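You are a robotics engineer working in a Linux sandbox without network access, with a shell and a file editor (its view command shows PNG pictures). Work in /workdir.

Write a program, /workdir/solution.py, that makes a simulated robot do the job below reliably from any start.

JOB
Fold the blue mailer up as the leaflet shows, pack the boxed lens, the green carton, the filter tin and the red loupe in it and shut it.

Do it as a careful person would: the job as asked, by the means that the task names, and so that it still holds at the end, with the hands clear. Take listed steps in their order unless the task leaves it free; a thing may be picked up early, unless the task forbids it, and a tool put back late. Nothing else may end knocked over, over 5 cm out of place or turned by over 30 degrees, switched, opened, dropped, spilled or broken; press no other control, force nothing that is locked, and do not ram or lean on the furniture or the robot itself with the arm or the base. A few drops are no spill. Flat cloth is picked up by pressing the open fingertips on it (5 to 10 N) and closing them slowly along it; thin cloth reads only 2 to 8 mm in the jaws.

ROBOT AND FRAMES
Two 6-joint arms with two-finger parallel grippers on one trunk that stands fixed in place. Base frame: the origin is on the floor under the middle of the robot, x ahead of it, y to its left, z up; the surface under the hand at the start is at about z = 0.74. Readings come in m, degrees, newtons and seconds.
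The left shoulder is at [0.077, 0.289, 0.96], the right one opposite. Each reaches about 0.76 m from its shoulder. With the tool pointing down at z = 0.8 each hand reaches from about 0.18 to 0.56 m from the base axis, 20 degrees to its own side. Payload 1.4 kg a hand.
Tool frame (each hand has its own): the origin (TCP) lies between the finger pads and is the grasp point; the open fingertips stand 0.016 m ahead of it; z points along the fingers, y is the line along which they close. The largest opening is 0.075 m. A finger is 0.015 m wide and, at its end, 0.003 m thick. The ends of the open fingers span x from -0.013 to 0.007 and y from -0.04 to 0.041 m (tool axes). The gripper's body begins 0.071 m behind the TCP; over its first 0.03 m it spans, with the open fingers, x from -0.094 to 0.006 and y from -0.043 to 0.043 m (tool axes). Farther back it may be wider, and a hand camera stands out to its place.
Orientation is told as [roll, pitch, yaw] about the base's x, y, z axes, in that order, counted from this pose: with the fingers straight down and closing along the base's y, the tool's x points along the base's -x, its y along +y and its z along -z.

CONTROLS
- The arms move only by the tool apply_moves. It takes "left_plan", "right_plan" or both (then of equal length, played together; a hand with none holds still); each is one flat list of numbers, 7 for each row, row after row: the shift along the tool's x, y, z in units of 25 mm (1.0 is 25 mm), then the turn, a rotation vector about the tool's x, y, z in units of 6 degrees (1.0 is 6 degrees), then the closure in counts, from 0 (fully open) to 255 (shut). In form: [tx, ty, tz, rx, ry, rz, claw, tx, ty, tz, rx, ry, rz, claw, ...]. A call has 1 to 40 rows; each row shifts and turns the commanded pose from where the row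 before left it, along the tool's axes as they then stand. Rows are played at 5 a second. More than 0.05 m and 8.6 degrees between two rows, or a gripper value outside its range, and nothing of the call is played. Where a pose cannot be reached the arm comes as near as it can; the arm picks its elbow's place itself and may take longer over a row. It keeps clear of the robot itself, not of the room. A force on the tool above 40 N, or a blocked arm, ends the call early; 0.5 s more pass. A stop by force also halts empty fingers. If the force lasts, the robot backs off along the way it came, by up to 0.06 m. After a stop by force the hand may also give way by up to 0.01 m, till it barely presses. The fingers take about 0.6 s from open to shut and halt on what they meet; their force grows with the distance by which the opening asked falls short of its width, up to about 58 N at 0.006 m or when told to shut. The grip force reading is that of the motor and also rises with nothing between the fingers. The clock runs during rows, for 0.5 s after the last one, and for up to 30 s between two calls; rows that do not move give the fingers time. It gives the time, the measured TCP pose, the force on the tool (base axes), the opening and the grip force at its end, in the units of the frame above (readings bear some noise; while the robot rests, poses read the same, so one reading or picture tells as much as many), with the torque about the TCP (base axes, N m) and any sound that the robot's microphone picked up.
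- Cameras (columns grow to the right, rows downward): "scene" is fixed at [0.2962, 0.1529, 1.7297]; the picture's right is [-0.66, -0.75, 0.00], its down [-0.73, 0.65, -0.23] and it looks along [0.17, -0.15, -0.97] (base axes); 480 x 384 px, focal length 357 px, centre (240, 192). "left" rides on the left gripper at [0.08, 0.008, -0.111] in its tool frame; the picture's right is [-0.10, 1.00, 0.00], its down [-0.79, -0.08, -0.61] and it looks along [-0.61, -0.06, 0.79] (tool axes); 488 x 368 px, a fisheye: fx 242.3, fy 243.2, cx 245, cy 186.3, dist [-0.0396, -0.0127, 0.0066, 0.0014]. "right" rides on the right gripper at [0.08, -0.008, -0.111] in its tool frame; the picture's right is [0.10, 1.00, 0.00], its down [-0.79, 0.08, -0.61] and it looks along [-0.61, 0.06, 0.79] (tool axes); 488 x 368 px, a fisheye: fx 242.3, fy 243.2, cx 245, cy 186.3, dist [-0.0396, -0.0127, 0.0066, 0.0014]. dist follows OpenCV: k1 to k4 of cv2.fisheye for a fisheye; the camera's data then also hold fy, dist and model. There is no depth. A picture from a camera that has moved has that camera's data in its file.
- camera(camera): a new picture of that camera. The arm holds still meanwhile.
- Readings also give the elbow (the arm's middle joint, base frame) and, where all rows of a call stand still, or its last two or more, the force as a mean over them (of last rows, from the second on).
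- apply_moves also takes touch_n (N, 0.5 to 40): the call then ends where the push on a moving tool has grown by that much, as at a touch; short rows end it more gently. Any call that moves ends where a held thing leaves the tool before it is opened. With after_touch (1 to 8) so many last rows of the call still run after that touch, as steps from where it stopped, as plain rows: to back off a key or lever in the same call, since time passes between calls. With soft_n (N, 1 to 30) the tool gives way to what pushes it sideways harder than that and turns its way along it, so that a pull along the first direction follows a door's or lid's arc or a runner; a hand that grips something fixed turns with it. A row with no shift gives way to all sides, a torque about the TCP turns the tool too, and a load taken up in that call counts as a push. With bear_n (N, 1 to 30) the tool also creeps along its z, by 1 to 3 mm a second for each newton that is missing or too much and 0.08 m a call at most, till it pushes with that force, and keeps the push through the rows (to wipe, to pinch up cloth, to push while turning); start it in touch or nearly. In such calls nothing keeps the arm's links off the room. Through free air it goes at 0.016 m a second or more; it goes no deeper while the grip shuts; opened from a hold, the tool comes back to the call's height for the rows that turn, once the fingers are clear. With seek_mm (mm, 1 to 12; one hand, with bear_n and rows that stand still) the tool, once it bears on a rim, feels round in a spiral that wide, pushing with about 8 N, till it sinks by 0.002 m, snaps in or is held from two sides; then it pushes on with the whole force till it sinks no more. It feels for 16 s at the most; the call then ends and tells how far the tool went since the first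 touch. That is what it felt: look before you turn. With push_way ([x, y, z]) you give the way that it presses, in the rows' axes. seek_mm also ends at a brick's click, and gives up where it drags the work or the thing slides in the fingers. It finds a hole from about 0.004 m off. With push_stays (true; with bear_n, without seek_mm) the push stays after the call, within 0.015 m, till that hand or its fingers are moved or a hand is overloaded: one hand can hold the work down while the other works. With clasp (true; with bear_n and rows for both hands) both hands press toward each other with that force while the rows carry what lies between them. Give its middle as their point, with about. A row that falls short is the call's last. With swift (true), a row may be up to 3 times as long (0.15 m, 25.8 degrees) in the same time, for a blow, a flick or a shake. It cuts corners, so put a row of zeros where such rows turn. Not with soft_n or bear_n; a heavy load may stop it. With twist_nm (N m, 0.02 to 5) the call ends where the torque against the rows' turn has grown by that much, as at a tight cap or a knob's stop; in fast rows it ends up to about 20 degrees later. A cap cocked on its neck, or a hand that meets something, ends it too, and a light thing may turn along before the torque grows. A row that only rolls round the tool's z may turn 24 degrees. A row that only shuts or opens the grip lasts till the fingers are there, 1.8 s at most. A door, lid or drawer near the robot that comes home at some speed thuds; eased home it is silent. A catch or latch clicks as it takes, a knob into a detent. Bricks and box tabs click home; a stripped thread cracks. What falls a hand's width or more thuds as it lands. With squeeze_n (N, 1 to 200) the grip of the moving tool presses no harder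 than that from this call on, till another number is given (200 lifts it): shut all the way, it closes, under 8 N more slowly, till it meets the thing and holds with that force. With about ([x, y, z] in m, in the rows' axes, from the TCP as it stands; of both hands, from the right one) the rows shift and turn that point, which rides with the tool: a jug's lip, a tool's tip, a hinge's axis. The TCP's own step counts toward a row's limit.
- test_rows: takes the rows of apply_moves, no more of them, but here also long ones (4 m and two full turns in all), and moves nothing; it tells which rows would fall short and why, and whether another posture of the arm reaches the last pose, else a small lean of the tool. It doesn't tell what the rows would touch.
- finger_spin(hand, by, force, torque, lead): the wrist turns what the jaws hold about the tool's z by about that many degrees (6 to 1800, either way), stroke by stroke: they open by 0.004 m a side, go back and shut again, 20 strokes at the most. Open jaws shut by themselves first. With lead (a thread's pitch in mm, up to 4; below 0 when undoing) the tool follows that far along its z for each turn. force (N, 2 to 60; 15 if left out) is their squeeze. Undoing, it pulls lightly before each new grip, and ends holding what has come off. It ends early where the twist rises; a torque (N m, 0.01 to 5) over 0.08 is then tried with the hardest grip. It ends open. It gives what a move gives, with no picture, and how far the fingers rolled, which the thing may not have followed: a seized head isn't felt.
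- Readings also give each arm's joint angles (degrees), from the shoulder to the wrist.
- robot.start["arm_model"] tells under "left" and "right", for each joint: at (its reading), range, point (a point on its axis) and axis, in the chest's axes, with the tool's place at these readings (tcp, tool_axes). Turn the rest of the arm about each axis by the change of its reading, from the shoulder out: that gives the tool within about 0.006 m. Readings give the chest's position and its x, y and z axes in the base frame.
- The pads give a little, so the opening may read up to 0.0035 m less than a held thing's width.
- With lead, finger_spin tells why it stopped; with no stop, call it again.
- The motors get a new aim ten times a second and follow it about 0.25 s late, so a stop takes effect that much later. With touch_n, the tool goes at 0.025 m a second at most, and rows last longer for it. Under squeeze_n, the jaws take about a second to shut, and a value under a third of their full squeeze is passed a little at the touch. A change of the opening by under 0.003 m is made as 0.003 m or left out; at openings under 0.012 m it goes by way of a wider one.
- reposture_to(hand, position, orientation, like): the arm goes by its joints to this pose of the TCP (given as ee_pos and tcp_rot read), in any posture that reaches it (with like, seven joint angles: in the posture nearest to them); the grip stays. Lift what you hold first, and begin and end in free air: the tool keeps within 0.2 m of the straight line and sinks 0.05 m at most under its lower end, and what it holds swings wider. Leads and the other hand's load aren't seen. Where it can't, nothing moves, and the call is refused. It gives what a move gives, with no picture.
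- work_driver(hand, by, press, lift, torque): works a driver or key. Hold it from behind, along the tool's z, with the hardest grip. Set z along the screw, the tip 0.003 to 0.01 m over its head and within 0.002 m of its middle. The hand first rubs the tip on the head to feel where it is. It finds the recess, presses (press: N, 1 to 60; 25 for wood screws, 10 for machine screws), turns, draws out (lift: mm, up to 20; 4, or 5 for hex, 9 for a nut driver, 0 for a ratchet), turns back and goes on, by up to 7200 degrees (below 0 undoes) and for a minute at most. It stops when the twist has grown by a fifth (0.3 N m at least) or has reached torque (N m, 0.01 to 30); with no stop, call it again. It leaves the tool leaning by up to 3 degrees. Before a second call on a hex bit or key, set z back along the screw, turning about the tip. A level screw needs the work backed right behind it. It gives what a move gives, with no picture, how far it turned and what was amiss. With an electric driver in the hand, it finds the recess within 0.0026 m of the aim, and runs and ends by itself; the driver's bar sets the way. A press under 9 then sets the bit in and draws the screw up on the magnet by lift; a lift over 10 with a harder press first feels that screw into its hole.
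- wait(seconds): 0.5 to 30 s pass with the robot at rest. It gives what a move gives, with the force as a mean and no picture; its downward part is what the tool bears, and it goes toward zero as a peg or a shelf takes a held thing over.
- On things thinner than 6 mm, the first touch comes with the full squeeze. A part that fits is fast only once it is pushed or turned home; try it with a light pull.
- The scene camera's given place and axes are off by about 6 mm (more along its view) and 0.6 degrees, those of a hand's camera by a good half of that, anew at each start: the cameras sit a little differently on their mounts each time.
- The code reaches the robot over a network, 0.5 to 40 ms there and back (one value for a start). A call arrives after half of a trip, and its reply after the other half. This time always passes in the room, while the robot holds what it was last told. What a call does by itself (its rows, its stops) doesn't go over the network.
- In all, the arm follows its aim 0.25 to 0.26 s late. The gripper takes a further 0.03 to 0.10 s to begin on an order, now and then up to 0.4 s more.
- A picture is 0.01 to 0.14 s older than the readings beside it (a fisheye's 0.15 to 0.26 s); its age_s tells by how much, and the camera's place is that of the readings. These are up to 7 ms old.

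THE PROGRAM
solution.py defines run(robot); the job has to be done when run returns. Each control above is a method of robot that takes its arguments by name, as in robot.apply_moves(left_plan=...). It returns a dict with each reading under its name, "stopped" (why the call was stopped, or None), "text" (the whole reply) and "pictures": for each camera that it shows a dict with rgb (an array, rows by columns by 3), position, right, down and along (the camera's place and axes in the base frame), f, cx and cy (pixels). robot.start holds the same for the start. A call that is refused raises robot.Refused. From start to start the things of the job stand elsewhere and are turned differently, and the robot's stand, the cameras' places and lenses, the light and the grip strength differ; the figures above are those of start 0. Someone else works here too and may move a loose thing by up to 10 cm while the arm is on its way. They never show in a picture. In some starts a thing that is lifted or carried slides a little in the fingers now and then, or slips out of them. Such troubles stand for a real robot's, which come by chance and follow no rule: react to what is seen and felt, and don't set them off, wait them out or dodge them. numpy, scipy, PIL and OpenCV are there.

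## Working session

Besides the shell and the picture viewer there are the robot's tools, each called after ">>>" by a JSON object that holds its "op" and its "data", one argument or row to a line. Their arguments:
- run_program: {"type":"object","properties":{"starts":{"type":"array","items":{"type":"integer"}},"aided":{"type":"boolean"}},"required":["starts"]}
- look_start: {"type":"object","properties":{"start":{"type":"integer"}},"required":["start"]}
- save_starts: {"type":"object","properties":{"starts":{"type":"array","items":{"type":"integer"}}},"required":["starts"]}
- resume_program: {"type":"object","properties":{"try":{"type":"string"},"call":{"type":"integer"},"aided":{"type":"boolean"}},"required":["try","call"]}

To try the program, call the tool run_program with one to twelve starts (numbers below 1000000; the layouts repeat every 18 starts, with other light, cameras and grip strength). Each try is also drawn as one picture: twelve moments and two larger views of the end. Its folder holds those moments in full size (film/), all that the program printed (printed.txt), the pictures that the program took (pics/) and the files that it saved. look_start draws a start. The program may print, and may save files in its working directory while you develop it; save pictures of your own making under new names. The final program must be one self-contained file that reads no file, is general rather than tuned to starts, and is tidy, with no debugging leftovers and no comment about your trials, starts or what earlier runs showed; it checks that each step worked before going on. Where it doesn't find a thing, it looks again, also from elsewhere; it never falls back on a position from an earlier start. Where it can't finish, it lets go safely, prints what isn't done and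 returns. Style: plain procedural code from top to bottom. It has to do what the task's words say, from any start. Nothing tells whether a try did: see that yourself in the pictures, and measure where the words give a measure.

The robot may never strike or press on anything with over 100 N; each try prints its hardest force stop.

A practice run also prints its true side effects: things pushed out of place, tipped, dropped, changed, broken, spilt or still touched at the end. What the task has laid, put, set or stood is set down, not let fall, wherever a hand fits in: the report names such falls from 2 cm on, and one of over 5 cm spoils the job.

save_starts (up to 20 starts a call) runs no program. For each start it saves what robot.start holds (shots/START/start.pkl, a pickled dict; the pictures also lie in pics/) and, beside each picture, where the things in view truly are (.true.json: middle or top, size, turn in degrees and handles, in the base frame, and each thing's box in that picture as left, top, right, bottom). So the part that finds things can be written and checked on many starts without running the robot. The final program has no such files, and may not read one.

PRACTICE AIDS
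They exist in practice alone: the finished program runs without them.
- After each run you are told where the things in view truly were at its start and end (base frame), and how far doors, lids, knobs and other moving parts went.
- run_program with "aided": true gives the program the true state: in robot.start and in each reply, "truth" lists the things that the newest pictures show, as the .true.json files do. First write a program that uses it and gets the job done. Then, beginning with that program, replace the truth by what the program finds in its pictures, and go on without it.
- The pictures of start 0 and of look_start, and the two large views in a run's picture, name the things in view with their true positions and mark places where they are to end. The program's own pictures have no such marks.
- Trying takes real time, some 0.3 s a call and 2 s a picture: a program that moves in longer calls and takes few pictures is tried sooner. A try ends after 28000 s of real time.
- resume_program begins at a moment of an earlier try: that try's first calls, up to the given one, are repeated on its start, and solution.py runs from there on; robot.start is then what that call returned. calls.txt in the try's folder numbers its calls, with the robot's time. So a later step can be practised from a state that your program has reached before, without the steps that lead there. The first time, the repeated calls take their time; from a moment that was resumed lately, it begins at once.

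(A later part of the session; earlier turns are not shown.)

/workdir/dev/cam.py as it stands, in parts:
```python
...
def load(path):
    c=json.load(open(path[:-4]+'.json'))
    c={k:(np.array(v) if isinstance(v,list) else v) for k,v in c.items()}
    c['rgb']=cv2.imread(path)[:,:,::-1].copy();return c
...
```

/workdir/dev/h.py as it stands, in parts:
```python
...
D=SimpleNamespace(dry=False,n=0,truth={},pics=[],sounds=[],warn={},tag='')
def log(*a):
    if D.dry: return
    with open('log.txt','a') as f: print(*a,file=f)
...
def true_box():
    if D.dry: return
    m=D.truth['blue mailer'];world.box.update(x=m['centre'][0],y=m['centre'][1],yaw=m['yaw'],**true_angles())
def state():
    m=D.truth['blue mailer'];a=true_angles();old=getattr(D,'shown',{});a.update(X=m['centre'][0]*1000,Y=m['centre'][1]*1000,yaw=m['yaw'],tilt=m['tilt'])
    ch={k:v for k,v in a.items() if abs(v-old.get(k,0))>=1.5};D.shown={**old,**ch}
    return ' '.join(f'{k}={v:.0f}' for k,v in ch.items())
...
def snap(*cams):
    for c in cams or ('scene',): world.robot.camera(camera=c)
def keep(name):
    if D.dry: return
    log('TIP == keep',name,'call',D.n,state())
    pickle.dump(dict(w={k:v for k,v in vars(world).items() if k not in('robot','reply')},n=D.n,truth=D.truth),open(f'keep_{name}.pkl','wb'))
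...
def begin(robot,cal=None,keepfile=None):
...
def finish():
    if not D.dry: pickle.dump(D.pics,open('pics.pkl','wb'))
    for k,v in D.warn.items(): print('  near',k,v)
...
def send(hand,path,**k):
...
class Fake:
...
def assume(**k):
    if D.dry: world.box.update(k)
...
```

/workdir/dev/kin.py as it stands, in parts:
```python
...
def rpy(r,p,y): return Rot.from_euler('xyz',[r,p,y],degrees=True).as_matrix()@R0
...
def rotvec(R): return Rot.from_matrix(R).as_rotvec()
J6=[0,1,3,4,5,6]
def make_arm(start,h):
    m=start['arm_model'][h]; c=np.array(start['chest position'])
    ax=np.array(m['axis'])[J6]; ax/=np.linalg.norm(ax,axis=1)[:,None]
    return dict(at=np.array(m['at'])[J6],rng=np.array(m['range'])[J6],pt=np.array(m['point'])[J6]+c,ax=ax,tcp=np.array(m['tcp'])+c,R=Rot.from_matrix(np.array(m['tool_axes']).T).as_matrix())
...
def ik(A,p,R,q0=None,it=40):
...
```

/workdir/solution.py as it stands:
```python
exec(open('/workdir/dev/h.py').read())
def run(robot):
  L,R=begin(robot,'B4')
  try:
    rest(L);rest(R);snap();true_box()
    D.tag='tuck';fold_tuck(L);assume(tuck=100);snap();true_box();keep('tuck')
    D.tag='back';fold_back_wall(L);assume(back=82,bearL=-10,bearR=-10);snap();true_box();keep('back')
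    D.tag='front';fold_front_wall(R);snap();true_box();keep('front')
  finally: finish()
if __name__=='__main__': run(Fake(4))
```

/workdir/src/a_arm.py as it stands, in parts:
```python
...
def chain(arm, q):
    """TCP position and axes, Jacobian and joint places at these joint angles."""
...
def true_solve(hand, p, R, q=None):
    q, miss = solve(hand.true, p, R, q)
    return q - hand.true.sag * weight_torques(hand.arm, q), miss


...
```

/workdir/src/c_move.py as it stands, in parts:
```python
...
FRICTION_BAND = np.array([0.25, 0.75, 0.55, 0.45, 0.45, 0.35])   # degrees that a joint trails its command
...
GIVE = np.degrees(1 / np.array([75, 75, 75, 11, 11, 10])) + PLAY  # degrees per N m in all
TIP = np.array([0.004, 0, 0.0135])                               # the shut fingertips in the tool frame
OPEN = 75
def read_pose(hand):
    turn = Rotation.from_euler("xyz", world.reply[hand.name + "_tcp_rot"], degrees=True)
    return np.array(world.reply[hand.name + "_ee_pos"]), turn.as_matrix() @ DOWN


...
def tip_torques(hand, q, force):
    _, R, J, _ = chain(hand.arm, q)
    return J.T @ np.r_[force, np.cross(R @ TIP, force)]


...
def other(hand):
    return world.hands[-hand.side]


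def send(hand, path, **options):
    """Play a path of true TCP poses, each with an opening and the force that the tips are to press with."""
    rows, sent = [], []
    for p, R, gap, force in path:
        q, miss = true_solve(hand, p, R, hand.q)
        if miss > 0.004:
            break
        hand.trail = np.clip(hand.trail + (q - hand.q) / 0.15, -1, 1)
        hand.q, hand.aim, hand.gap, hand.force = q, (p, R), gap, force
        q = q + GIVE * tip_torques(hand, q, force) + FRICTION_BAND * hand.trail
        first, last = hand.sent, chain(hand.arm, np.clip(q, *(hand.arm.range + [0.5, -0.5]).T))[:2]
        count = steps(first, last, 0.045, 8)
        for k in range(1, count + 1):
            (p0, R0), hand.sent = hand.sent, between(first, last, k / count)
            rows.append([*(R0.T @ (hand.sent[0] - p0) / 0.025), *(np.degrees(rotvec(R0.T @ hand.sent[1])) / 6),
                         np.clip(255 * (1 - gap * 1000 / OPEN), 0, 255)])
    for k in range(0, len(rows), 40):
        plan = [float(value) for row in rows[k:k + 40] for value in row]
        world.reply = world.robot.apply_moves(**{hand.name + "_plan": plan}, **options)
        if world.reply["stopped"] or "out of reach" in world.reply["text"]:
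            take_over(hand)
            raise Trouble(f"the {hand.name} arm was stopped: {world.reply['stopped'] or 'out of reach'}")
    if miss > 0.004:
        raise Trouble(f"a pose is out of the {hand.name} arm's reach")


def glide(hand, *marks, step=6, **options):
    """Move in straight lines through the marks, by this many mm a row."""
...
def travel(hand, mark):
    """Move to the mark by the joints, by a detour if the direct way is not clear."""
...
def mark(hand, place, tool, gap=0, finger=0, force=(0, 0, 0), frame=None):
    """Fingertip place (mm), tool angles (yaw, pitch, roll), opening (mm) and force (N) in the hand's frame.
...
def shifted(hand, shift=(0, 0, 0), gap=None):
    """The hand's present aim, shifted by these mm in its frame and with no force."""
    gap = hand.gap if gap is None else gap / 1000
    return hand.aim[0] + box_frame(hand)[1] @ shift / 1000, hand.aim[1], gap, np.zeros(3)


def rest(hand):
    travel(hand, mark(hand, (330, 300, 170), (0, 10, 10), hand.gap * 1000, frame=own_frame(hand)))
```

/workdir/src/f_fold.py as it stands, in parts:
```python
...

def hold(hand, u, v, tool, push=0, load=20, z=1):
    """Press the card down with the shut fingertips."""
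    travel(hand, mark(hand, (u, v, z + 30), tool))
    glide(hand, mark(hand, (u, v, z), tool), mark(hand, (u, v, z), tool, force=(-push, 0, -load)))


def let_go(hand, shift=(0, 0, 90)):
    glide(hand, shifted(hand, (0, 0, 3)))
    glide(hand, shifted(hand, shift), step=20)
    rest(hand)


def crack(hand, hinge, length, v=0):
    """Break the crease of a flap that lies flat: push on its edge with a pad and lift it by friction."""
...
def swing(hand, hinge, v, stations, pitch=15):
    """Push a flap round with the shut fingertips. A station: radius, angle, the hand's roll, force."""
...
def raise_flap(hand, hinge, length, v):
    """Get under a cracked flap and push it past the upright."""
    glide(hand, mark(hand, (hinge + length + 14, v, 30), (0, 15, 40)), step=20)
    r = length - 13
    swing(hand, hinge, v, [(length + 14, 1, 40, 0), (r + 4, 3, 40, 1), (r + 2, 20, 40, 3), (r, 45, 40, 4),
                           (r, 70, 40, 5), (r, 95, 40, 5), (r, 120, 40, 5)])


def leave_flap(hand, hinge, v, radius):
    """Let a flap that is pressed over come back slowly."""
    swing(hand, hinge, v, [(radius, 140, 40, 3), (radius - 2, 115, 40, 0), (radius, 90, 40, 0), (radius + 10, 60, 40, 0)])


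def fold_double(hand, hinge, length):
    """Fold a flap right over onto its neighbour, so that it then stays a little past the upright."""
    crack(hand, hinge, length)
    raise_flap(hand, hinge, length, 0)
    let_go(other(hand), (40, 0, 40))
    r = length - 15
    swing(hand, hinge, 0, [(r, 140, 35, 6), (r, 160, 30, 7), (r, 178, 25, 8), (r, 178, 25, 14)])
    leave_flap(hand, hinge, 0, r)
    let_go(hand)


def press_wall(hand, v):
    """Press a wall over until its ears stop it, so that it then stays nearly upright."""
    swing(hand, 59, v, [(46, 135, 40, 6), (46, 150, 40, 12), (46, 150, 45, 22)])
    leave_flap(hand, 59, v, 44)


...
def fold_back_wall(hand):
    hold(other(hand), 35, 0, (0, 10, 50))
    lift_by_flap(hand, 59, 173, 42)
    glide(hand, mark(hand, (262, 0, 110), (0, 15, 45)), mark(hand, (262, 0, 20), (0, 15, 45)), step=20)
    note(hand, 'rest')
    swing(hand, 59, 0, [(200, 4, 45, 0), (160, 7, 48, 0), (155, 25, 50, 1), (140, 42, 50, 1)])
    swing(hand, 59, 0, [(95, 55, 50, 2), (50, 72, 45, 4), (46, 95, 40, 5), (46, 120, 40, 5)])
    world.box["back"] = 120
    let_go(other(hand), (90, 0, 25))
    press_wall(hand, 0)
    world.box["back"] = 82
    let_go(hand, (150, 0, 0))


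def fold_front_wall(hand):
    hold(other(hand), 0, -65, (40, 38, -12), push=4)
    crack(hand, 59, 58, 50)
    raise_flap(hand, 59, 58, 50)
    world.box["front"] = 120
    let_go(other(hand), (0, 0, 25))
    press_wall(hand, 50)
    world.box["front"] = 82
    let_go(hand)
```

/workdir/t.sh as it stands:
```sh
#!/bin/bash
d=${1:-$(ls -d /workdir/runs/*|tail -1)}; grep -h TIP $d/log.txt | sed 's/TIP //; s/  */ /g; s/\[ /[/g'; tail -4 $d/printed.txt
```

>>> {"op": "run_program", "data": {
  "starts": [4],
  "aided": true
}}

```text
start 4: the program crashed; ended at 123 s after 43 calls; force stops 0; side effects: mailer is still touched; picture: runs/034_start4/film.png
truly, at the start (base frame, m): blue mailer middle [0.368, 0.029, 0.741], turned -2.0 degrees; boxed lens middle [0.557, 0.261, 0.753], turned -4.0 degrees; blue mailer inside top [0.368, 0.033, 0.743], turned -2.0 degrees; green carton middle [0.381, 0.359, 0.751], turned -169.0 degrees; filter tin middle [0.271, -0.317, 0.75], turned -48.0 degrees; red loupe middle [0.526, -0.381, 0.754], turned -46.0 degrees; blue mailer lid middle [0.374, 0.204, 0.741], turned to -0.0 degrees (shut 90.0, open 0.0); blue mailer back wall middle [0.371, 0.117, 0.741], turned to -0.0 degrees (shut 90.0, open 0.0); blue mailer left lid wing middle [0.271, 0.209, 0.741], turned to 0.0 degrees (shut 90.0, open 0.0); blue mailer front wall middle [0.364, -0.058, 0.741], turned to 0.0 degrees (shut 90.0, open 0.0); blue mailer left back ear middle [0.255, 0.12, 0.741], turned to 0.0 degrees (shut 90.0, open 0.0); blue mailer tuck flap middle [0.377, 0.286, 0.741], turned to -0.0 degrees (shut 90.0, open 0.0); blue mailer right lid wing middle [0.478, 0.201, 0.741], turned to 0.0 degrees (shut 90.0, open 0.0);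 blue mailer right back ear middle [0.487, 0.111, 0.741], turned to 0.0 degrees (shut 90.0, open 0.0); blue mailer right front ear middle [0.48, -0.062, 0.741], turned to -0.0 degrees (shut 90.0, open 0.0); blue mailer left front ear middle [0.248, -0.053, 0.741], turned to -0.0 degrees (shut 90.0, open 0.0)
truly, at the end (base frame, m): blue mailer middle [0.392, -0.226, 0.748], turned 0.0 degrees; boxed lens middle [0.557, 0.261, 0.753], turned -4.0 degrees; blue mailer inside top [0.392, -0.222, 0.75], turned 0.0 degrees; green carton middle [0.381, 0.36, 0.751], turned -169.0 degrees; filter tin middle [0.27, -0.317, 0.75], turned -49.0 degrees; red loupe middle [0.526, -0.381, 0.754], turned -46.0 degrees; blue mailer left outer wall middle [0.27, -0.226, 0.749], turned to 0.9 degrees (shut 90.0, open 0.0); blue mailer left wall top middle [0.237, -0.226, 0.749], turned to -0.5 degrees (shut 90.0, open 0.0); blue mailer left front ear middle [0.277, -0.311, 0.766], turned to 15.3 degrees (shut 90.0, open 0.0); blue mailer left back ear middle [0.276, -0.14, 0.742], turned to 0.0 degrees (shut 90.0, open 0.0); blue mailer left inner wall middle [0.206, -0.226, 0.749], turned to -0.6 degrees (shut 90.0, open 0.0); blue mailer front wall middle [0.392, -0.313, 0.759], turned to 2.9 degrees (shut 90.0, open 0.0); blue mailer back wall middle [0.392, -0.138, 0.742], turned to 5.3 degrees (shut 90.0, open 0.0); blue mailer left lid wing middle [0.289, -0.051, 0.742], turned to 0.1 degrees (shut 90.0, open 0.0); blue mailer lid middle [0.392, -0.052, 0.741], turned to 0.8 degrees (shut 90.0, open 0.0); blue mailer right outer wall middle [0.515, -0.226, 0.749], turned to 0.7 degrees (shut 90.0, open 0.0)
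truly, parts that move: blue mailer lid turns from 90 (shut) to 0 (open) degrees: -0 at the start, -0.4 to 1.4 on the way, 0.8 at the end; blue mailer back wall turns from 90 (shut) to 0 (open) degrees: -0 at the start, -0.8 to 5.3 on the way, 5.3 at the end; blue mailer left lid wing turns from 90 (shut) to 0 (open) degrees: 0 at the start, 0 to 0.1 on the way, 0.1 at the end; blue mailer front wall turns from 90 (shut) to 0 (open) degrees: 0 at the start, 0 to 2.9 on the way, 2.9 at the end; blue mailer left back ear turns from 90 (shut) to 0 (open) degrees: 0 at the start, 0 to 0 on the way, 0 at the end; blue mailer tuck flap turns from 90 (shut) to 0 (open) degrees: -0 at the start, -0 to 122.6 on the way, 31.8 at the end; blue mailer right lid wing turns from 90 (shut) to 0 (open) degrees: 0 at the start, 0 to 1.4 on the way, 1.4 at the end; blue mailer right back ear turns from 90 (shut) to 0 (open) degrees: 0 at the start, 0 to 0.8 on the way, 0.8 at the end
Traceback (most recent call last):
  File "solution.py", line 8, in run
    D.tag='front';fold_front_wall(R);snap();true_box();keep('front')
                  ~~~~~~~~~~~~~~~^^^
  File "/workdir/src/f_fold.py", line 108, in fold_front_wall
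    hold(other(hand), 0, -65, (40, 38, -12), push=4)
    ~~~~^^^^^^^^^^^^^^^^^^^^^^^^^^^^^^^^^^^^^^^^^^^^
  File "/workdir/src/f_fold.py", line 6, in hold
    glide(hand, mark(hand, (u, v, z), tool), mark(hand, (u, v, z), tool, force=(-push, 0, -load)))
    ~~~~~^^^^^^^^^^^^^^^^^^^^^^^^^^^^^^^^^^^^^^^^^^^^^^^^^^^^^^^^^^^^^^^^^^^^^^^^^^^^^^^^^^^^^^^^^
  File "/workdir/src/c_move.py", line 85, in glide
    send(hand, path, **options)
    ~~~~^^^^^^^^^^^^^^^^^^^^^^^
  File "<string>", line 81, in send
  File "/workdir/src/c_move.py", line 72, in send
    raise Trouble(f"the {hand.name} arm was stopped: {world.reply['stopped'] or 'out of reach'}")
<run_path>.Trouble: the left arm was stopped: stopped in row 13 (left hand): the arm was blocked (hand on something outside); the commanded pose is now the measured one
```

```bash
cd /workdir; ./t.sh
```

```text
8 l crack [257 -1 45] F [10 2 6] g58 tuck=58 X=368 Y=29 yaw=-2
12 l (38, 120) [215 -1 31] F [5 1 1] g0 tuck=122
16 l (36, 178) [200 -14 1] F [6 -3 24] g0 tuck=66 Y=-17 yaw=0
17 l (46, 60) [253 -2 42] F [-2 -1 0] g0 
== keep tuck call 21 
27 l lifted [171 -3 130] F [2 -1 0] g0 tuck=52
30 l rest [272 -3 32] F [10 -3 10] g0 tuck=34
31 l (140, 42) [159 0 98] F [0 0 0] g0 tuck=32
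32 l (46, 120) [28 -7 42] F [1 -1 1] g0 
36 l (46, 150) [20 -16 2] F [2 0 11] g0 outerR=2 outerL=-2 X=386 Y=-230 yaw=-3 tilt=5
37 l (54, 60) [87 -2 46] F [-1 1 0] g0 X=384 Y=-225
== keep back call 41 outerR=0
  File "<string>", line 81, in send
  File "/workdir/src/c_move.py", line 72, in send
    raise Trouble(f"the {hand.name} arm was stopped: {world.reply['stopped'] or 'out of reach'}")
<run_path>.Trouble: the left arm was stopped: stopped in row 13 (left hand): the arm was blocked (hand on something outside); the commanded pose is now the measured one
```

```bash
cd /workdir/src; python3 - <<'E'
s=open('f_fold.py').read()
s=s.replace("(r, 70, 40, 5), (r, 95, 40, 5), (r, 120, 40, 5)])","(r, 70, 40, 5), (r, 95, 40, 5), (r, 115, 40, 5), (r - 2, 135, 40, 6)])")
s=s.replace("""    let_go(other(hand), (40, 0, 40))
    r = length - 15
    swing(hand, hinge, 0, [(r, 140, 35, 6), (r, 160, 30, 7), (r, 178, 25, 8), (r, 178, 25, 14)])
    leave_flap(hand, hinge, 0, r)
    let_go(hand)
""","""    r = length - 16
    swing(hand, hinge, 0, [(r, 160, 35, 7), (r, 178, 32, 8), (r, 178, 32, 14)])
    leave_flap(hand, hinge, 0, r)
    let_go(hand)
    let_go(other(hand), (0, 0, 40))
""")
s=s.replace("[(46, 135, 40, 6), (46, 150, 40, 12), (46, 150, 45, 22)]","[(43, 150, 40, 12), (43, 150, 42, 22)]")
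s=s.replace("(46, 95, 40, 5), (46, 120, 40, 5)])","(47, 95, 40, 5), (47, 115, 40, 5), (44, 130, 40, 6)])")
s=s.replace("hold(other(hand), 35, 0, (0, 10, 50))","hold(other(hand), 44, 0, (0, 10, 53))").replace('= 120','= 135')
s=s.replace("(0, 0, 25))\n    press","(10, 0, 25))\n    press").replace("0, -65, (40, 38, -12)","14, -65, (30, 38, -8)")
open('f_fold.py','w').write(s)
E
cd /tmp; python3 /workdir/solution.py
```

```text
  near ('tuck', 'l', 'other') (15, array([236,   0,  45]))
  near ('back', 'l', 'tuck') (-6, array([228,   0,  24]))
  near ('back', 'r', 'tuck') (-9, array([44,  0,  1]))
  near ('front', 'l', 'tuck') (0, array([ -5, -52,  51]))
  near ('front', 'l', 'wingL') (-5, array([ 24, -65,  29]))Traceback (most recent call last):
  File "/workdir/solution.py", line 10, in <module>
    if __name__=='__main__': run(Fake(4))
                             ~~~^^^^^^^^^
  File "/workdir/solution.py", line 8, in run
    D.tag='front';fold_front_wall(R);snap();true_box();keep('front')
                  ~~~~~~~~~~~~~~~^^^
  File "/workdir/src/f_fold.py", line 112, in fold_front_wall
    let_go(other(hand), (10, 0, 25))
    ~~~~~~^^^^^^^^^^^^^^^^^^^^^^^^^^
  File "/workdir/src/f_fold.py", line 12, in let_go
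    rest(hand)
    ~~~~^^^^^^
  File "/workdir/src/c_move.py", line 165, in rest
    travel(hand, mark(hand, (330, 300, 170), (0, 10, 10), hand.gap * 1000, frame=own_frame(hand)))
    ~~~~~~^^^^^^^^^^^^^^^^^^^^^^^^^^^^^^^^^^^^^^^^^^^^^^^^^^^^^^^^^^^^^^^^^^^^^^^^^^^^^^^^^^^^^^^^
  File "/workdir/src/c_move.py", line 122, in travel
    raise Trouble(f"no clear way for the {hand.name} arm")
Trouble: no clear way for the left arm
```

```bash
cd /workdir/src; python3 - <<'E'
s=open('f_fold.py').read()
a=s.index('def fold_front_wall')
s=s[:a]+'''def fold_front_wall(hand):
    hold(other(hand), 14, -65, (30, 38, -8), push=4)
    crack(hand, 59, 58, 50)
    raise_flap(hand, 59, 58, 50)
    press_wall(hand, 50)
    world.box["front"] = 82
    let_go(hand)
    let_go(other(hand), (-30, 0, 30))


'''
s=s.replace("(47, 115, 40, 5), (44, 130, 40, 6)])","(47, 112, 40, 5), (43, 126, 40, 6)])").replace("= 135","= 132")
s=s.replace("""    travel(hand, mark(hand, (u, v, z + 30), tool))
""","""    travel(hand, mark(hand, (u - aside, v, z + 30), tool))
""").replace("load=20, z=1)","load=20, z=1, aside=0)").replace("(30, 38, -8), push=4","(30, 38, -8), push=4, aside=30")
open('f_fold.py','w').write(s)
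E
cd /tmp; python3 /workdir/solution.py
```

```text
  near ('tuck', 'l', 'other') (15, array([236,   0,  45]))
  near ('back', 'l', 'tuck') (-6, array([228,   0,  24]))
  near ('back', 'r', 'tuck') (-4, array([44,  0,  4]))
  near ('front', 'l', 'wingL') (1, array([ 14, -65,   1]))
```

>>> {"op": "run_program", "data": {
  "starts": [4],
  "aided": true
}}

```text
start 4: the program crashed; ended at 16 s after 5 calls; force stops 0; side effects: mailer lid is still touched; picture: runs/035_start4/film.png
truly, at the start (base frame, m): blue mailer middle [0.368, 0.029, 0.741], turned -2.0 degrees; boxed lens middle [0.557, 0.261, 0.753], turned -4.0 degrees; blue mailer inside top [0.368, 0.033, 0.743], turned -2.0 degrees; green carton middle [0.381, 0.359, 0.751], turned -169.0 degrees; filter tin middle [0.271, -0.317, 0.75], turned -48.0 degrees; red loupe middle [0.526, -0.381, 0.754], turned -46.0 degrees; blue mailer lid middle [0.374, 0.204, 0.741], turned to -0.0 degrees (shut 90.0, open 0.0); blue mailer back wall middle [0.371, 0.117, 0.741], turned to -0.0 degrees (shut 90.0, open 0.0); blue mailer left lid wing middle [0.271, 0.209, 0.741], turned to 0.0 degrees (shut 90.0, open 0.0); blue mailer front wall middle [0.364, -0.058, 0.741], turned to 0.0 degrees (shut 90.0, open 0.0); blue mailer left back ear middle [0.255, 0.12, 0.741], turned to 0.0 degrees (shut 90.0, open 0.0); blue mailer tuck flap middle [0.377, 0.286, 0.741], turned to -0.0 degrees (shut 90.0, open 0.0); blue mailer right lid wing middle [0.478, 0.201, 0.741], turned to 0.0 degrees (shut 90.0, open 0.0); blue mailer right back ear middle [0.487, 0.111, 0.741], turned to 0.0 degrees (shut 90.0, open 0.0); blue mailer right front ear middle [0.48, -0.062, 0.741], turned to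 -0.0 degrees (shut 90.0, open 0.0); blue mailer left front ear middle [0.248, -0.053, 0.741], turned to -0.0 degrees (shut 90.0, open 0.0)
truly, at the end (base frame, m): blue mailer middle [0.368, 0.029, 0.742], turned -2.0 degrees; boxed lens middle [0.557, 0.261, 0.753], turned -4.0 degrees; blue mailer inside top [0.368, 0.033, 0.743], turned -2.0 degrees; green carton middle [0.381, 0.359, 0.751], turned -169.0 degrees; filter tin middle [0.271, -0.317, 0.75], turned -48.0 degrees; red loupe middle [0.526, -0.381, 0.754], turned -46.0 degrees; blue mailer lid middle [0.374, 0.204, 0.741], turned to 0.0 degrees (shut 90.0, open 0.0); blue mailer back wall middle [0.371, 0.117, 0.742], turned to -0.0 degrees (shut 90.0, open 0.0); blue mailer tuck flap middle [0.377, 0.286, 0.742], turned to 0.0 degrees (shut 90.0, open 0.0); blue mailer left lid wing middle [0.271, 0.209, 0.742], turned to 0.0 degrees (shut 90.0, open 0.0); blue mailer right lid wing middle [0.478, 0.201, 0.742], turned to 0.0 degrees (shut 90.0, open 0.0); blue mailer left back ear middle [0.255, 0.12, 0.742], turned to 0.0 degrees (shut 90.0, open 0.0); blue mailer right back ear middle [0.487, 0.111, 0.742], turned to 0.0 degrees (shut 90.0, open 0.0); blue mailer left outer wall middle [0.245, 0.034, 0.742], turned to -0.0 degrees (shut 90.0, open 0.0); blue mailer right outer wall middle [0.49, 0.025, 0.742], turned to -0.0 degrees (shut 90.0, open 0.0); blue mailer left wall top middle [0.213, 0.035, 0.742], turned to -0.0 degrees (shut 90.0, open 0.0)
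truly, parts that move: blue mailer lid turns from 90 (shut) to 0 (open) degrees: -0 at the start, -0 to -0 on the way, 0 at the end; blue mailer back wall turns from 90 (shut) to 0 (open) degrees: -0 at the start, -0 to -0 on the way, -0 at the end; blue mailer left lid wing turns from 90 (shut) to 0 (open) degrees: 0 at the start, 0 to 0 on the way, 0 at the end; blue mailer front wall turns from 90 (shut) to 0 (open) degrees: 0 at the start, 0 to 0 on the way, 0 at the end; blue mailer left back ear turns from 90 (shut) to 0 (open) degrees: 0 at the start, 0 to 0 on the way, 0 at the end; blue mailer tuck flap turns from 90 (shut) to 0 (open) degrees: -0 at the start, -0 to -0 on the way, 0 at the end; blue mailer right lid wing turns from 90 (shut) to 0 (open) degrees: 0 at the start, 0 to 0 on the way, 0 at the end; blue mailer right back ear turns from 90 (shut) to 0 (open) degrees: 0 at the start, 0 to 0 on the way, 0 at the end
Traceback (most recent call last):
  File "solution.py", line 6, in run
    D.tag='tuck';fold_tuck(L);assume(tuck=100);snap();true_box();keep('tuck')
                 ~~~~~~~~~^^^
  File "/workdir/src/f_fold.py", line 89, in fold_tuck
    hold(other(hand), -160, 0, (90, 42, 0), push=4)
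    ~~~~^^^^^^^^^^^^^^^^^^^^^^^^^^^^^^^^^^^^^^^^^^^
  File "/workdir/src/f_fold.py", line 6, in hold
    glide(hand, mark(hand, (u, v, z), tool), mark(hand, (u, v, z), tool, force=(-push, 0, -load)))
    ~~~~~^^^^^^^^^^^^^^^^^^^^^^^^^^^^^^^^^^^^^^^^^^^^^^^^^^^^^^^^^^^^^^^^^^^^^^^^^^^^^^^^^^^^^^^^^
  File "/workdir/src/c_move.py", line 85, in glide
    send(hand, path, **options)
    ~~~~^^^^^^^^^^^^^^^^^^^^^^^
  File "<string>", line 81, in send
  File "/workdir/src/c_move.py", line 72, in send
    raise Trouble(f"the {hand.name} arm was stopped: {world.reply['stopped'] or 'out of reach'}")
<run_path>.Trouble: the right arm was stopped: stopped in row 13 (right hand): the arm was blocked (hand on something outside); the commanded pose is now the measured one
```

```bash
cd /workdir; ./t.sh
```

```text
  File "<string>", line 81, in send
  File "/workdir/src/c_move.py", line 72, in send
    raise Trouble(f"the {hand.name} arm was stopped: {world.reply['stopped'] or 'out of reach'}")
<run_path>.Trouble: the right arm was stopped: stopped in row 13 (right hand): the arm was blocked (hand on something outside); the commanded pose is now the measured onegrep: /workdir/runs/035_start4/log.txt: No such file or directory
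```

```bash
cd /workdir; cat > /tmp/a.py <<'E'
import glob,pickle,sys
sys.path.insert(0,'/workdir/dev')
from kin import *
np.set_printoptions(suppress=True,precision=1,linewidth=200)
st=pickle.load(open('/workdir/shots/4/start.pkl','rb'));A={h:make_arm(st,h) for h in ('left','right')}
out=[]
for f in sorted(glob.glob('/workdir/runs/0[23]*/log.pkl')):
    for e in pickle.load(open(f,'rb')):
        if e['kind']!='move': continue
        for h in A:
            r=e['r'];p=np.array(r[h+'_ee_pos']);R=rpy(*r[h+'_tcp_rot']);c=e['cmd'][h];d=np.linalg.norm(c[0]-p)
            if d>0.045:
                q=np.array(r[h+'_joint angles'])[J6];qc=ik(A[h],*c,q)[0]
                out.append((round(d*1000),round(np.degrees(np.linalg.norm(rotvec(R@c[1].T)))),f[14:17],h[0],bool(r['stopped']),tuple(np.round(qc-q)),tuple(np.round(r[h+'_force']))))
seen=set()
for o in sorted(out,reverse=True):
    k=(o[0]//3,o[1]//2,o[4])
    if k not in seen and len(seen)<16: seen.add(k);print(*o[:5],np.array(o[5]),np.array(o[6]))
exec(open('/workdir/dev/h.py').read())
L,R=begin(Fake(4),'B4')
for hand,pl,tool,F in [(R,(-160,0,1),(90,42,0),(-4,0,-20)),(R,(-160,0,1),(90,42,0),(0,0,-20)),(R,(44,0,1),(0,10,53),(0,0,-20)),(L,(14,-65,1),(30,38,-8),(-4,0,-20)),(L,(281,0,1),(0,0,12),(-13,0,-2)),(L,(22,0,22),(0,15,42),(-11,0,-19))]:
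    m=mark(hand,pl,tool,force=F);q=true_solve(hand,*m[:2])[0];dq=(GIVE-PLAY)*tip_torques(hand,q,m[3]);a=chain(hand.arm,q);b=chain(hand.arm,q+dq)
    print(pl,round(np.linalg.norm(a[0]-b[0])*1e3),round(np.degrees(np.linalg.norm(rotvec(a[1]@b[1].T)))),np.round(dq))
E
cd /tmp; python3 a.py
```

```text
212 44 025 r False [  9.   0.  -7. -26. -29.   7.] [ -2. -15.  15.]
207 43 025 r False [  9.   1.  -6. -26. -29.   7.] [ -1. -16.  16.]
178 37 025 r False [  6.  -2.  -6. -21. -23.   5.] [ -2. -10.  10.]
165 34 025 r False [  6.  -2.  -6. -19. -21.   5.] [-3. -7.  4.]
155 30 025 r False [  8.   3.  -7. -17. -21.   3.] [-1. -6. 16.]
155 23 032 r False [ 1.  9.  5.  9.  3. -0.] [-0. -4. 23.]
153 32 025 r False [  7.   2.  -5. -21. -23.   7.] [ 1. -7.  8.]
151 29 025 r False [  8.   3.  -7. -17. -20.   3.] [ 1. -6. 14.]
145 28 025 r False [  9.   4.  -6. -16. -21.   5.] [-1. -9.  9.]
143 28 025 r False [  5.  -2.  -6. -14. -16.   4.] [-1. -3.  3.]
141 27 025 r False [  6.  -2.  -6. -13. -17.   5.] [-1. -3.  2.]
138 27 025 r False [  5.  -3.  -5. -13. -17.   4.] [-0. -2.  0.]
137 26 025 r False [  5.  -3.  -6. -12. -15.   4.] [-1. -4.  2.]
133 26 025 r False [  5.  -3.  -5. -11. -17.   4.] [ 0. -2.  2.]
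132 25 025 r False [  5.  -3.  -5. -11. -16.   4.] [-1. -3.  0.]
121 25 025 r True [  4.  -3.  -3. -13. -17.   5.] [ 0.  0. -0.]
(-160, 0, 1) 148 22 [1. 8. 4. 9. 3. 0.]
(-160, 0, 1) 172 27 [ 0.  9.  5. 13.  4.  0.]
(44, 0, 1) 103 20 [ 0.  6.  3. 11. 11. -5.]
(14, -65, 1) 70 13 [ 1.  4.  2.  6. -6.  1.]
(281, 0, 1) 54 12 [  3.   1.   1.   2. -11.   3.]
(22, 0, 22) 61 10 [ 3.  5.  2.  3.  5. -1.]
```

```bash
cd /workdir; grep -h -B2 "blocked" runs/0[0-3]*/log.txt | grep -v "^    \|^--" | cut -c1-210 | head -24; grep -l blocked runs/*/log.txt; grep -n "" runs/025_start4/solution.py | sed -n 1,30p | cut -c1-200
```

```text
TIP 11 [  27.3 -118.3    7.5] F [ -0.1 -16.9  -0.9] M [0.368, 0.029, 0.741] yaw -2.0 tilt 0 fw=3
14 right p [392.6 -57.3 771. ] err [ -16.5 -101.9  -62.9] [-23.8   6.1  -4.8] F [0.5, 0.5, -0.2] w 0.0569 stopped in row 1 (right hand): the arm was blocked (hand on something outside); the commanded pose is no
runs/025_start4/log.txt
1:import sys;sys.path.insert(0,'/workdir/dev')
2:from ops import *
3:def trial(h,o,out,L,fin,Fc,tilt,pitch=0,Fz=3,tq=4.3):
4:    d=-np.array(out,float);R=hand(fin,pitch,d,tilt);c=60;sd=sideof(R,-d);Z=np.array([0,0,1.])
5:    at=lambda r,z:o+(-d*r+Z*z)/1000
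6:    fgo(h,at(L+9,20),R,c,sd,joint=True);fgo(h,at(L+9,0),side=sd,step=0.008)
7:    fpath(h,[(at(L+5,0),R,c,-Z*Fz),(at(L-2,0),R,c,d*(2+Fz*.7)-Z*Fz),(at(L-2,0),R,c,d*(4+Fz*.7)-Z*Fz)],sd);rep(h,sd,f'== {Fc} {tilt} {pitch} {Fz}');fgo(h,at(L-2,0),side=sd,F=d*Fc-Z*Fz*.5);rep(h,sd,'e
8:    for a,f,p in [(4,1,.3),(8,1,.6),(11,1,.8),(14,1,1),(17,1,1),(20,1,1)]:
9:        u,z=pol(1,a);fpath(h,[(at(u*(L-2),z*L),R,c,Fc*f*(d*u-Z*z)+tq*p*(d*z+Z*u))],sd,0.005);rep(h,sd,a)
10:        if inM(ftip(h,sd))[1]>-100: break
11:    fgo(h,at(L*u+3,L*z),side=sd);fgo(h,at(L+15,30),side=sd,step=0.008);rep(h,sd,'free')
12:def run(robot):
13:  init(robot);use_cal(pickle.load(open(f'/workdir/dev/B4.pkl','rb')));S.M=mframe()
14:  try:
15:    home('right');home('left')
16:    h='right';X=[1,0,0];L=58;d=Md(0,1);x=30
17:    look(h);hold('left',x,40,Md(0,-1),38,22,push=Md(0,-6))
18:    for a in [(17,12),(17,4),(17,0),(17,20)]:
19:        trial(h,M(x,-59),-d,58,X,*a)
20:        if S.truth['front wall']['now']>3: break
21:  finally: save()
22:if __name__=='__main__': run(Fake(4))
```

```bash
cd /workdir; cp solution.py dev/s_folds.py; cat > solution.py <<'E'
exec(open('/workdir/dev/h.py').read())
def run(robot):
  L,R=begin(robot,'B4')
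  rest(L);rest(R)
  for pl,tool in [((-160,0,1),(90,42,0)),((0,0,1),(0,10,10))]:
    travel(R,mark(R,np.add(pl,(0,0,30)),tool))
    for N,rate,still in [(10,1,8),(13,1,8),(16,1,8),(20,1,8),(16,3,8),(20,3,0),(20,3,8),(20,5,0),(20,5,8),(26,2,8)]:
        glide(R,mark(R,pl,tool));path=[mark(R,pl,tool,force=(0,0,-f)) for f in list(np.arange(rate,N,rate))+[N]*(still+1)]
        try: send(R,path);t='ok'
        except Trouble as e: t=str(e)[27:50]
        log('TIP',pl,N,rate,still,len(path),t,'err',round(1e3*np.linalg.norm(R.sent[0]-read_pose(R)[0])),world.reply['right_force'])
        try: glide(R,mark(R,pl,tool),mark(R,np.add(pl,(0,0,10)),tool))
        except Trouble as e: log('TIP release',str(e)[27:50]);glide(R,mark(R,np.add(pl,(0,0,10)),tool))
    glide(R,shifted(R,(0,0,40)))
  rest(R)
E
```

```text
(no output)
```

>>> {"op": "run_program", "data": {
  "starts": [4],
  "aided": true
}}

```text
start 4: the program ran to its end; ended at 161 s after 67 calls; force stops 0; side effects: none; picture: runs/036_start4/film.png
truly, at the start (base frame, m): blue mailer middle [0.368, 0.029, 0.741], turned -2.0 degrees; boxed lens middle [0.557, 0.261, 0.753], turned -4.0 degrees; blue mailer inside top [0.368, 0.033, 0.743], turned -2.0 degrees; green carton middle [0.381, 0.359, 0.751], turned -169.0 degrees; filter tin middle [0.271, -0.317, 0.75], turned -48.0 degrees; red loupe middle [0.526, -0.381, 0.754], turned -46.0 degrees; blue mailer lid middle [0.374, 0.204, 0.741], turned to -0.0 degrees (shut 90.0, open 0.0); blue mailer back wall middle [0.371, 0.117, 0.741], turned to -0.0 degrees (shut 90.0, open 0.0); blue mailer left lid wing middle [0.271, 0.209, 0.741], turned to 0.0 degrees (shut 90.0, open 0.0); blue mailer front wall middle [0.364, -0.058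, 0.741], turned to 0.0 degrees (shut 90.0, open 0.0); blue mailer left back ear middle [0.255, 0.12, 0.741], turned to 0.0 degrees (shut 90.0, open 0.0); blue mailer tuck flap middle [0.377, 0.286, 0.741], turned to -0.0 degrees (shut 90.0, open 0.0); blue mailer right lid wing middle [0.478, 0.201, 0.741], turned to 0.0 degrees (shut 90.0, open 0.0); blue mailer right back ear middle [0.487, 0.111, 0.741], turned to 0.0 degrees (shut 90.0, open 0.0); blue mailer right front ear middle [0.48, -0.062, 0.741], turned to -0.0 degrees (shut 90.0, open 0.0); blue mailer left front ear middle [0.248, -0.053, 0.741], turned to -0.0 degrees (shut 90.0, open 0.0)
truly, at the end (base frame, m): blue mailer middle [0.367, 0.029, 0.741], turned -2.0 degrees; boxed lens middle [0.557, 0.261, 0.753], turned -4.0 degrees; blue mailer inside top [0.368, 0.033, 0.743], turned -2.0 degrees; green carton middle [0.381, 0.359, 0.751], turned -169.0 degrees; filter tin middle [0.271, -0.317, 0.75], turned -48.0 degrees; red loupe middle [0.526, -0.381, 0.754], turned -46.0 degrees; blue mailer tuck flap middle [0.377, 0.286, 0.742], turned to 0.0 degrees (shut 90.0, open 0.0); blue mailer left lid wing middle [0.271, 0.208, 0.742], turned to 0.0 degrees (shut 90.0, open 0.0); blue mailer lid middle [0.374, 0.203, 0.741], turned to -0.0 degrees (shut 90.0, open 0.0); blue mailer left back ear middle [0.255, 0.12, 0.742], turned to 0.0 degrees (shut 90.0, open 0.0); blue mailer right lid wing middle [0.477, 0.201, 0.742], turned to 0.0 degrees (shut 90.0, open 0.0); blue mailer back wall middle [0.371, 0.117, 0.741], turned to -0.0 degrees (shut 90.0, open 0.0); blue mailer front wall middle [0.364, -0.059, 0.742], turned to 0.0 degrees (shut 90.0, open 0.0); blue mailer left front ear middle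 [0.248, -0.053, 0.742], turned to 0.0 degrees (shut 90.0, open 0.0); blue mailer right back ear middle [0.487, 0.111, 0.742], turned to 0.0 degrees (shut 90.0, open 0.0); blue mailer left outer wall middle [0.245, 0.034, 0.742], turned to 0.0 degrees (shut 90.0, open 0.0)
truly, parts that move: blue mailer lid turns from 90 (shut) to 0 (open) degrees: -0 at the start, -0 to -0 on the way, -0 at the end; blue mailer back wall turns from 90 (shut) to 0 (open) degrees: -0 at the start, -0 to -0 on the way, -0 at the end; blue mailer left lid wing turns from 90 (shut) to 0 (open) degrees: 0 at the start, 0 to 0.1 on the way, 0 at the end; blue mailer front wall turns from 90 (shut) to 0 (open) degrees: 0 at the start, 0 to 0 on the way, 0 at the end; blue mailer left back ear turns from 90 (shut) to 0 (open) degrees: 0 at the start, 0 to 0 on the way, 0 at the end; blue mailer tuck flap turns from 90 (shut) to 0 (open) degrees: -0 at the start, -0 to -0 on the way, 0 at the end; blue mailer right lid wing turns from 90 (shut) to 0 (open) degrees: 0 at the start, 0 to 0 on the way, 0 at the end; blue mailer right back ear turns from 90 (shut) to 0 (open) degrees: 0 at the start, 0 to 0 on the way, 0 at the end
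```

```bash
cd /workdir; ./t.sh
```

```text
(-160, 0, 1) 10 1 8 18 ok err 100 [-0.5, -1.5, 14.2]
(-160, 0, 1) 13 1 8 21 ok err 123 [-0.7, -2.4, 17.1]
(-160, 0, 1) 16 1 8 24 stopped in row 24 (righ err 0 [-1.1, -2.7, 5.9]
(-160, 0, 1) 20 1 8 28 stopped in row 28 (righ err 0 [0.1, -2.4, 4.2]
(-160, 0, 1) 16 3 8 14 stopped in row 14 (righ err 0 [-1.1, -3.1, 7.6]
(-160, 0, 1) 20 3 0 7 stopped in row 7 (right err 0 [-0.4, -3.2, 5.0]
(-160, 0, 1) 20 3 8 15 stopped in row 15 (righ err 0 [1.0, -2.7, 5.7]
(-160, 0, 1) 20 5 0 4 stopped in row 6 (right err 0 [-0.8, -3.7, 5.0]
(-160, 0, 1) 20 5 8 12 stopped in row 14 (righ err 0 [-0.9, -3.5, 4.1]
(-160, 0, 1) 26 2 8 21 stopped in row 14 (righ err 0 [-0.8, -2.5, 3.5]
(0, 0, 1) 10 1 8 18 ok err 50 [-0.1, -0.3, 18.5]
(0, 0, 1) 13 1 8 21 ok err 63 [-0.7, -0.3, 20.3]
(0, 0, 1) 16 1 8 24 ok err 78 [0.3, 0.6, 21.5]
(0, 0, 1) 20 1 8 28 ok err 94 [0.0, 1.0, 25.6]
(0, 0, 1) 16 3 8 14 ok err 78 [-1.2, 0.0, 23.1]
(0, 0, 1) 20 3 0 7 ok err 93 [-0.3, 0.9, 24.4]
(0, 0, 1) 20 3 8 15 ok err 95 [1.0, 2.0, 26.8]
(0, 0, 1) 20 5 0 4 ok err 95 [0.3, 0.6, 25.8]
(0, 0, 1) 20 5 8 12 ok err 93 [0.3, -0.1, 26.1]
(0, 0, 1) 26 2 8 21 ok err 115 [1.4, 1.3, 31.5]
```

```bash
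cd /workdir
python3 - <<'E'
s=open('src/c_move.py').read()
s=s.replace("""        q = q + GIVE * tip_torques(hand, q, force) + FRICTION_BAND * hand.trail
""","""        lead = GIVE * tip_torques(hand, q, force)
        reach = np.linalg.norm(chain(hand.arm, q)[2][:3] @ np.radians(lead))
        q = q + lead * MOST_LEAD / max(reach, MOST_LEAD) + FRICTION_BAND * hand.trail
""").replace("TIP = np","MOST_LEAD = 0.108                                                # a command farther ahead counts as blocked\nTIP = np")
open('src/c_move.py','w').write(s)
s=open('src/f_fold.py').read()
s=s.replace("(90, 42, 0), push=4","(90, 42, 0), push=6")
open('src/f_fold.py','w').write(s)
E
cp dev/s_folds.py solution.py; cd /tmp; python3 /workdir/solution.py >/dev/null
```

```text
(no output)
```

>>> {"op": "run_program", "data": {
  "starts": [4],
  "aided": true
}}

```text
start 4: the program crashed; ended at 124 s after 42 calls; force stops 0; side effects: none; picture: runs/037_start4/film.png
truly, at the start (base frame, m): blue mailer middle [0.368, 0.029, 0.741], turned -2.0 degrees; boxed lens middle [0.557, 0.261, 0.753], turned -4.0 degrees; blue mailer inside top [0.368, 0.033, 0.743], turned -2.0 degrees; green carton middle [0.381, 0.359, 0.751], turned -169.0 degrees; filter tin middle [0.271, -0.317, 0.75], turned -48.0 degrees; red loupe middle [0.526, -0.381, 0.754], turned -46.0 degrees; blue mailer lid middle [0.374, 0.204, 0.741], turned to -0.0 degrees (shut 90.0, open 0.0); blue mailer back wall middle [0.371, 0.117, 0.741], turned to -0.0 degrees (shut 90.0, open 0.0); blue mailer left lid wing middle [0.271, 0.209, 0.741], turned to 0.0 degrees (shut 90.0, open 0.0); blue mailer front wall middle [0.364, -0.058, 0.741], turned to 0.0 degrees (shut 90.0,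 open 0.0); blue mailer left back ear middle [0.255, 0.12, 0.741], turned to 0.0 degrees (shut 90.0, open 0.0); blue mailer tuck flap middle [0.377, 0.286, 0.741], turned to -0.0 degrees (shut 90.0, open 0.0); blue mailer right lid wing middle [0.478, 0.201, 0.741], turned to 0.0 degrees (shut 90.0, open 0.0); blue mailer right back ear middle [0.487, 0.111, 0.741], turned to 0.0 degrees (shut 90.0, open 0.0); blue mailer right front ear middle [0.48, -0.062, 0.741], turned to -0.0 degrees (shut 90.0, open 0.0); blue mailer left front ear middle [0.248, -0.053, 0.741], turned to -0.0 degrees (shut 90.0, open 0.0)
truly, at the end (base frame, m): blue mailer middle [0.367, 0.026, 0.741], turned -2.0 degrees; boxed lens middle [0.557, 0.261, 0.753], turned -4.0 degrees; blue mailer inside top [0.368, 0.03, 0.743], turned -2.0 degrees; green carton middle [0.381, 0.36, 0.751], turned -169.0 degrees; filter tin middle [0.271, -0.317, 0.75], turned -48.0 degrees; red loupe middle [0.526, -0.381, 0.754], turned -46.0 degrees; blue mailer left outer wall middle [0.245, 0.031, 0.742], turned to 0.0 degrees (shut 90.0, open 0.0); blue mailer left front ear middle [0.248, -0.056, 0.742], turned to 0.0 degrees (shut 90.0, open 0.0); blue mailer left back ear middle [0.254, 0.097, 0.769], turned to -7.9 degrees (shut 90.0, open 0.0); blue mailer left wall top middle [0.213, 0.032, 0.742], turned to -0.0 degrees (shut 90.0, open 0.0); blue mailer front wall middle [0.364, -0.061, 0.742], turned to 1.1 degrees (shut 90.0, open 0.0); blue mailer back wall middle [0.37, 0.089, 0.77], turned to 83.0 degrees (shut 90.0, open 0.0); blue mailer left lid wing middle [0.267, 0.103, 0.857], turned to 0.1 degrees (shut 90.0, open 0.0); blue mailer lid middle [0.37, 0.099, 0.856], turned to 0.1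 degrees (shut 90.0, open 0.0); blue mailer left inner wall middle [0.181, 0.033, 0.742], turned to -0.0 degrees (shut 90.0, open 0.0); blue mailer tuck flap middle [0.37, 0.081, 0.918], turned to 85.5 degrees (shut 90.0, open 0.0)
truly, parts that move: blue mailer lid turns from 90 (shut) to 0 (open) degrees: -0 at the start, -0.3 to 12.7 on the way, 0.1 at the end; blue mailer back wall turns from 90 (shut) to 0 (open) degrees: -0 at the start, -0 to 145.5 on the way, 83 at the end; blue mailer left lid wing turns from 90 (shut) to 0 (open) degrees: 0 at the start, 0 to 0.1 on the way, 0.1 at the end; blue mailer front wall turns from 90 (shut) to 0 (open) degrees: 0 at the start, 0 to 1.1 on the way, 1.1 at the end; blue mailer left back ear turns from 90 (shut) to 0 (open) degrees: 0 at the start, -16.1 to 0 on the way, -7.9 at the end; blue mailer tuck flap turns from 90 (shut) to 0 (open) degrees: -0 at the start, -0 to 172 on the way, 85.5 at the end; blue mailer right lid wing turns from 90 (shut) to 0 (open) degrees: 0 at the start, 0 to 0.1 on the way, 0.1 at the end; blue mailer right back ear turns from 90 (shut) to 0 (open) degrees: 0 at the start, -16.1 to 0 on the way, -7.9 at the end
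Traceback (most recent call last):
  File "solution.py", line 8, in run
    D.tag='front';fold_front_wall(R);snap();true_box();keep('front')
                  ~~~~~~~~~~~~~~~^^^
  File "/workdir/src/f_fold.py", line 108, in fold_front_wall
    hold(other(hand), 14, -65, (30, 38, -8), push=4, aside=30)
    ~~~~^^^^^^^^^^^^^^^^^^^^^^^^^^^^^^^^^^^^^^^^^^^^^^^^^^^^^^
  File "/workdir/src/f_fold.py", line 5, in hold
    travel(hand, mark(hand, (u - aside, v, z + 30), tool))
    ~~~~~~^^^^^^^^^^^^^^^^^^^^^^^^^^^^^^^^^^^^^^^^^^^^^^^^
  File "/workdir/src/c_move.py", line 124, in travel
    return send(hand, [(*true_pose(hand, q), *mark[2:]) for q in path[:-1]] + [mark])
  File "<string>", line 81, in send
  File "/workdir/src/c_move.py", line 75, in send
    raise Trouble(f"the {hand.name} arm was stopped: {world.reply['stopped'] or 'out of reach'}")
<run_path>.Trouble: the left arm was stopped: out of reach
```

```bash
cd /workdir; ./t.sh
```

```text
8 l crack [258 -1 45] F [9 2 4] g58 tuck=56 X=368 Y=29 yaw=-2
12 l (36, 135) [204 -2 24] F [3 1 3] g0 tuck=144
13 l (35, 178) [196 -3 9] F [6 -2 23] g0 tuck=172
14 l (45, 60) [253 -1 41] F [0 -1 0] g0 tuck=94
== keep tuck call 21 
27 l lifted [179 -5 132] F [3 -1 -1] g2 back=31 lid=12 tuck=78
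30 l rest [262 -1 22] F [0 0 1] g0 back=9 lid=0 tuck=86
31 l (140, 42) [164 1 95] F [3 0 0] g0 back=36 lid=13
32 l (43, 126) [22 -2 43] F [3 -1 4] g0 back=134 lid=1
36 l (43, 150) [13 -4 33] F [13 -2 26] g0 back=146 bearR=-16 bearL=-16
37 l (54, 60) [86 -4 47] F [-1 2 -1] g0 back=83 bearR=-8 bearL=-8 Y=26
== keep back call 41 
  File "<string>", line 81, in send
  File "/workdir/src/c_move.py", line 75, in send
    raise Trouble(f"the {hand.name} arm was stopped: {world.reply['stopped'] or 'out of reach'}")
<run_path>.Trouble: the left arm was stopped: out of reach
```

```bash
cd /workdir; cat >> dev/h.py <<'E'
from contextlib import contextmanager
@contextmanager
def session(robot,cal=None,keepfile=None):
    try: yield begin(robot,cal,keepfile)
    except Exception as e:
        import traceback
        tb=' < '.join(f'{f.name}:{f.lineno}' for f in traceback.extract_tb(e.__traceback__)[:1:-1])
        msg=f'TIP FAIL {type(e).__name__} {e} | {tb} | '+' '.join(l for l in world.reply.get('text','').split('\n') if 'reach' in l or 'short' in l)[:400]
        log(msg,'' if D.dry else state());D.dry and print(msg)
    finally: finish()
def step(tag,f,*a,**k):
    D.tag=tag;f(*a);assume(**k);snap();true_box();keep(tag)
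E
sed -i 's/; tail -4 $d\/printed.txt//' t.sh
cat > solution.py <<'E'
exec(open('/workdir/dev/h.py').read())
def run(robot):
  with session(robot,keepfile=('037','back')) as (L,R):
    step('front',fold_front_wall,R)
if __name__=='__main__': run(Fake(4))
E
cd /tmp; python3 /workdir/solution.py
```

```text
  near ('front', 'l', 'wingL') (0, array([ 14, -65,   4]))
```

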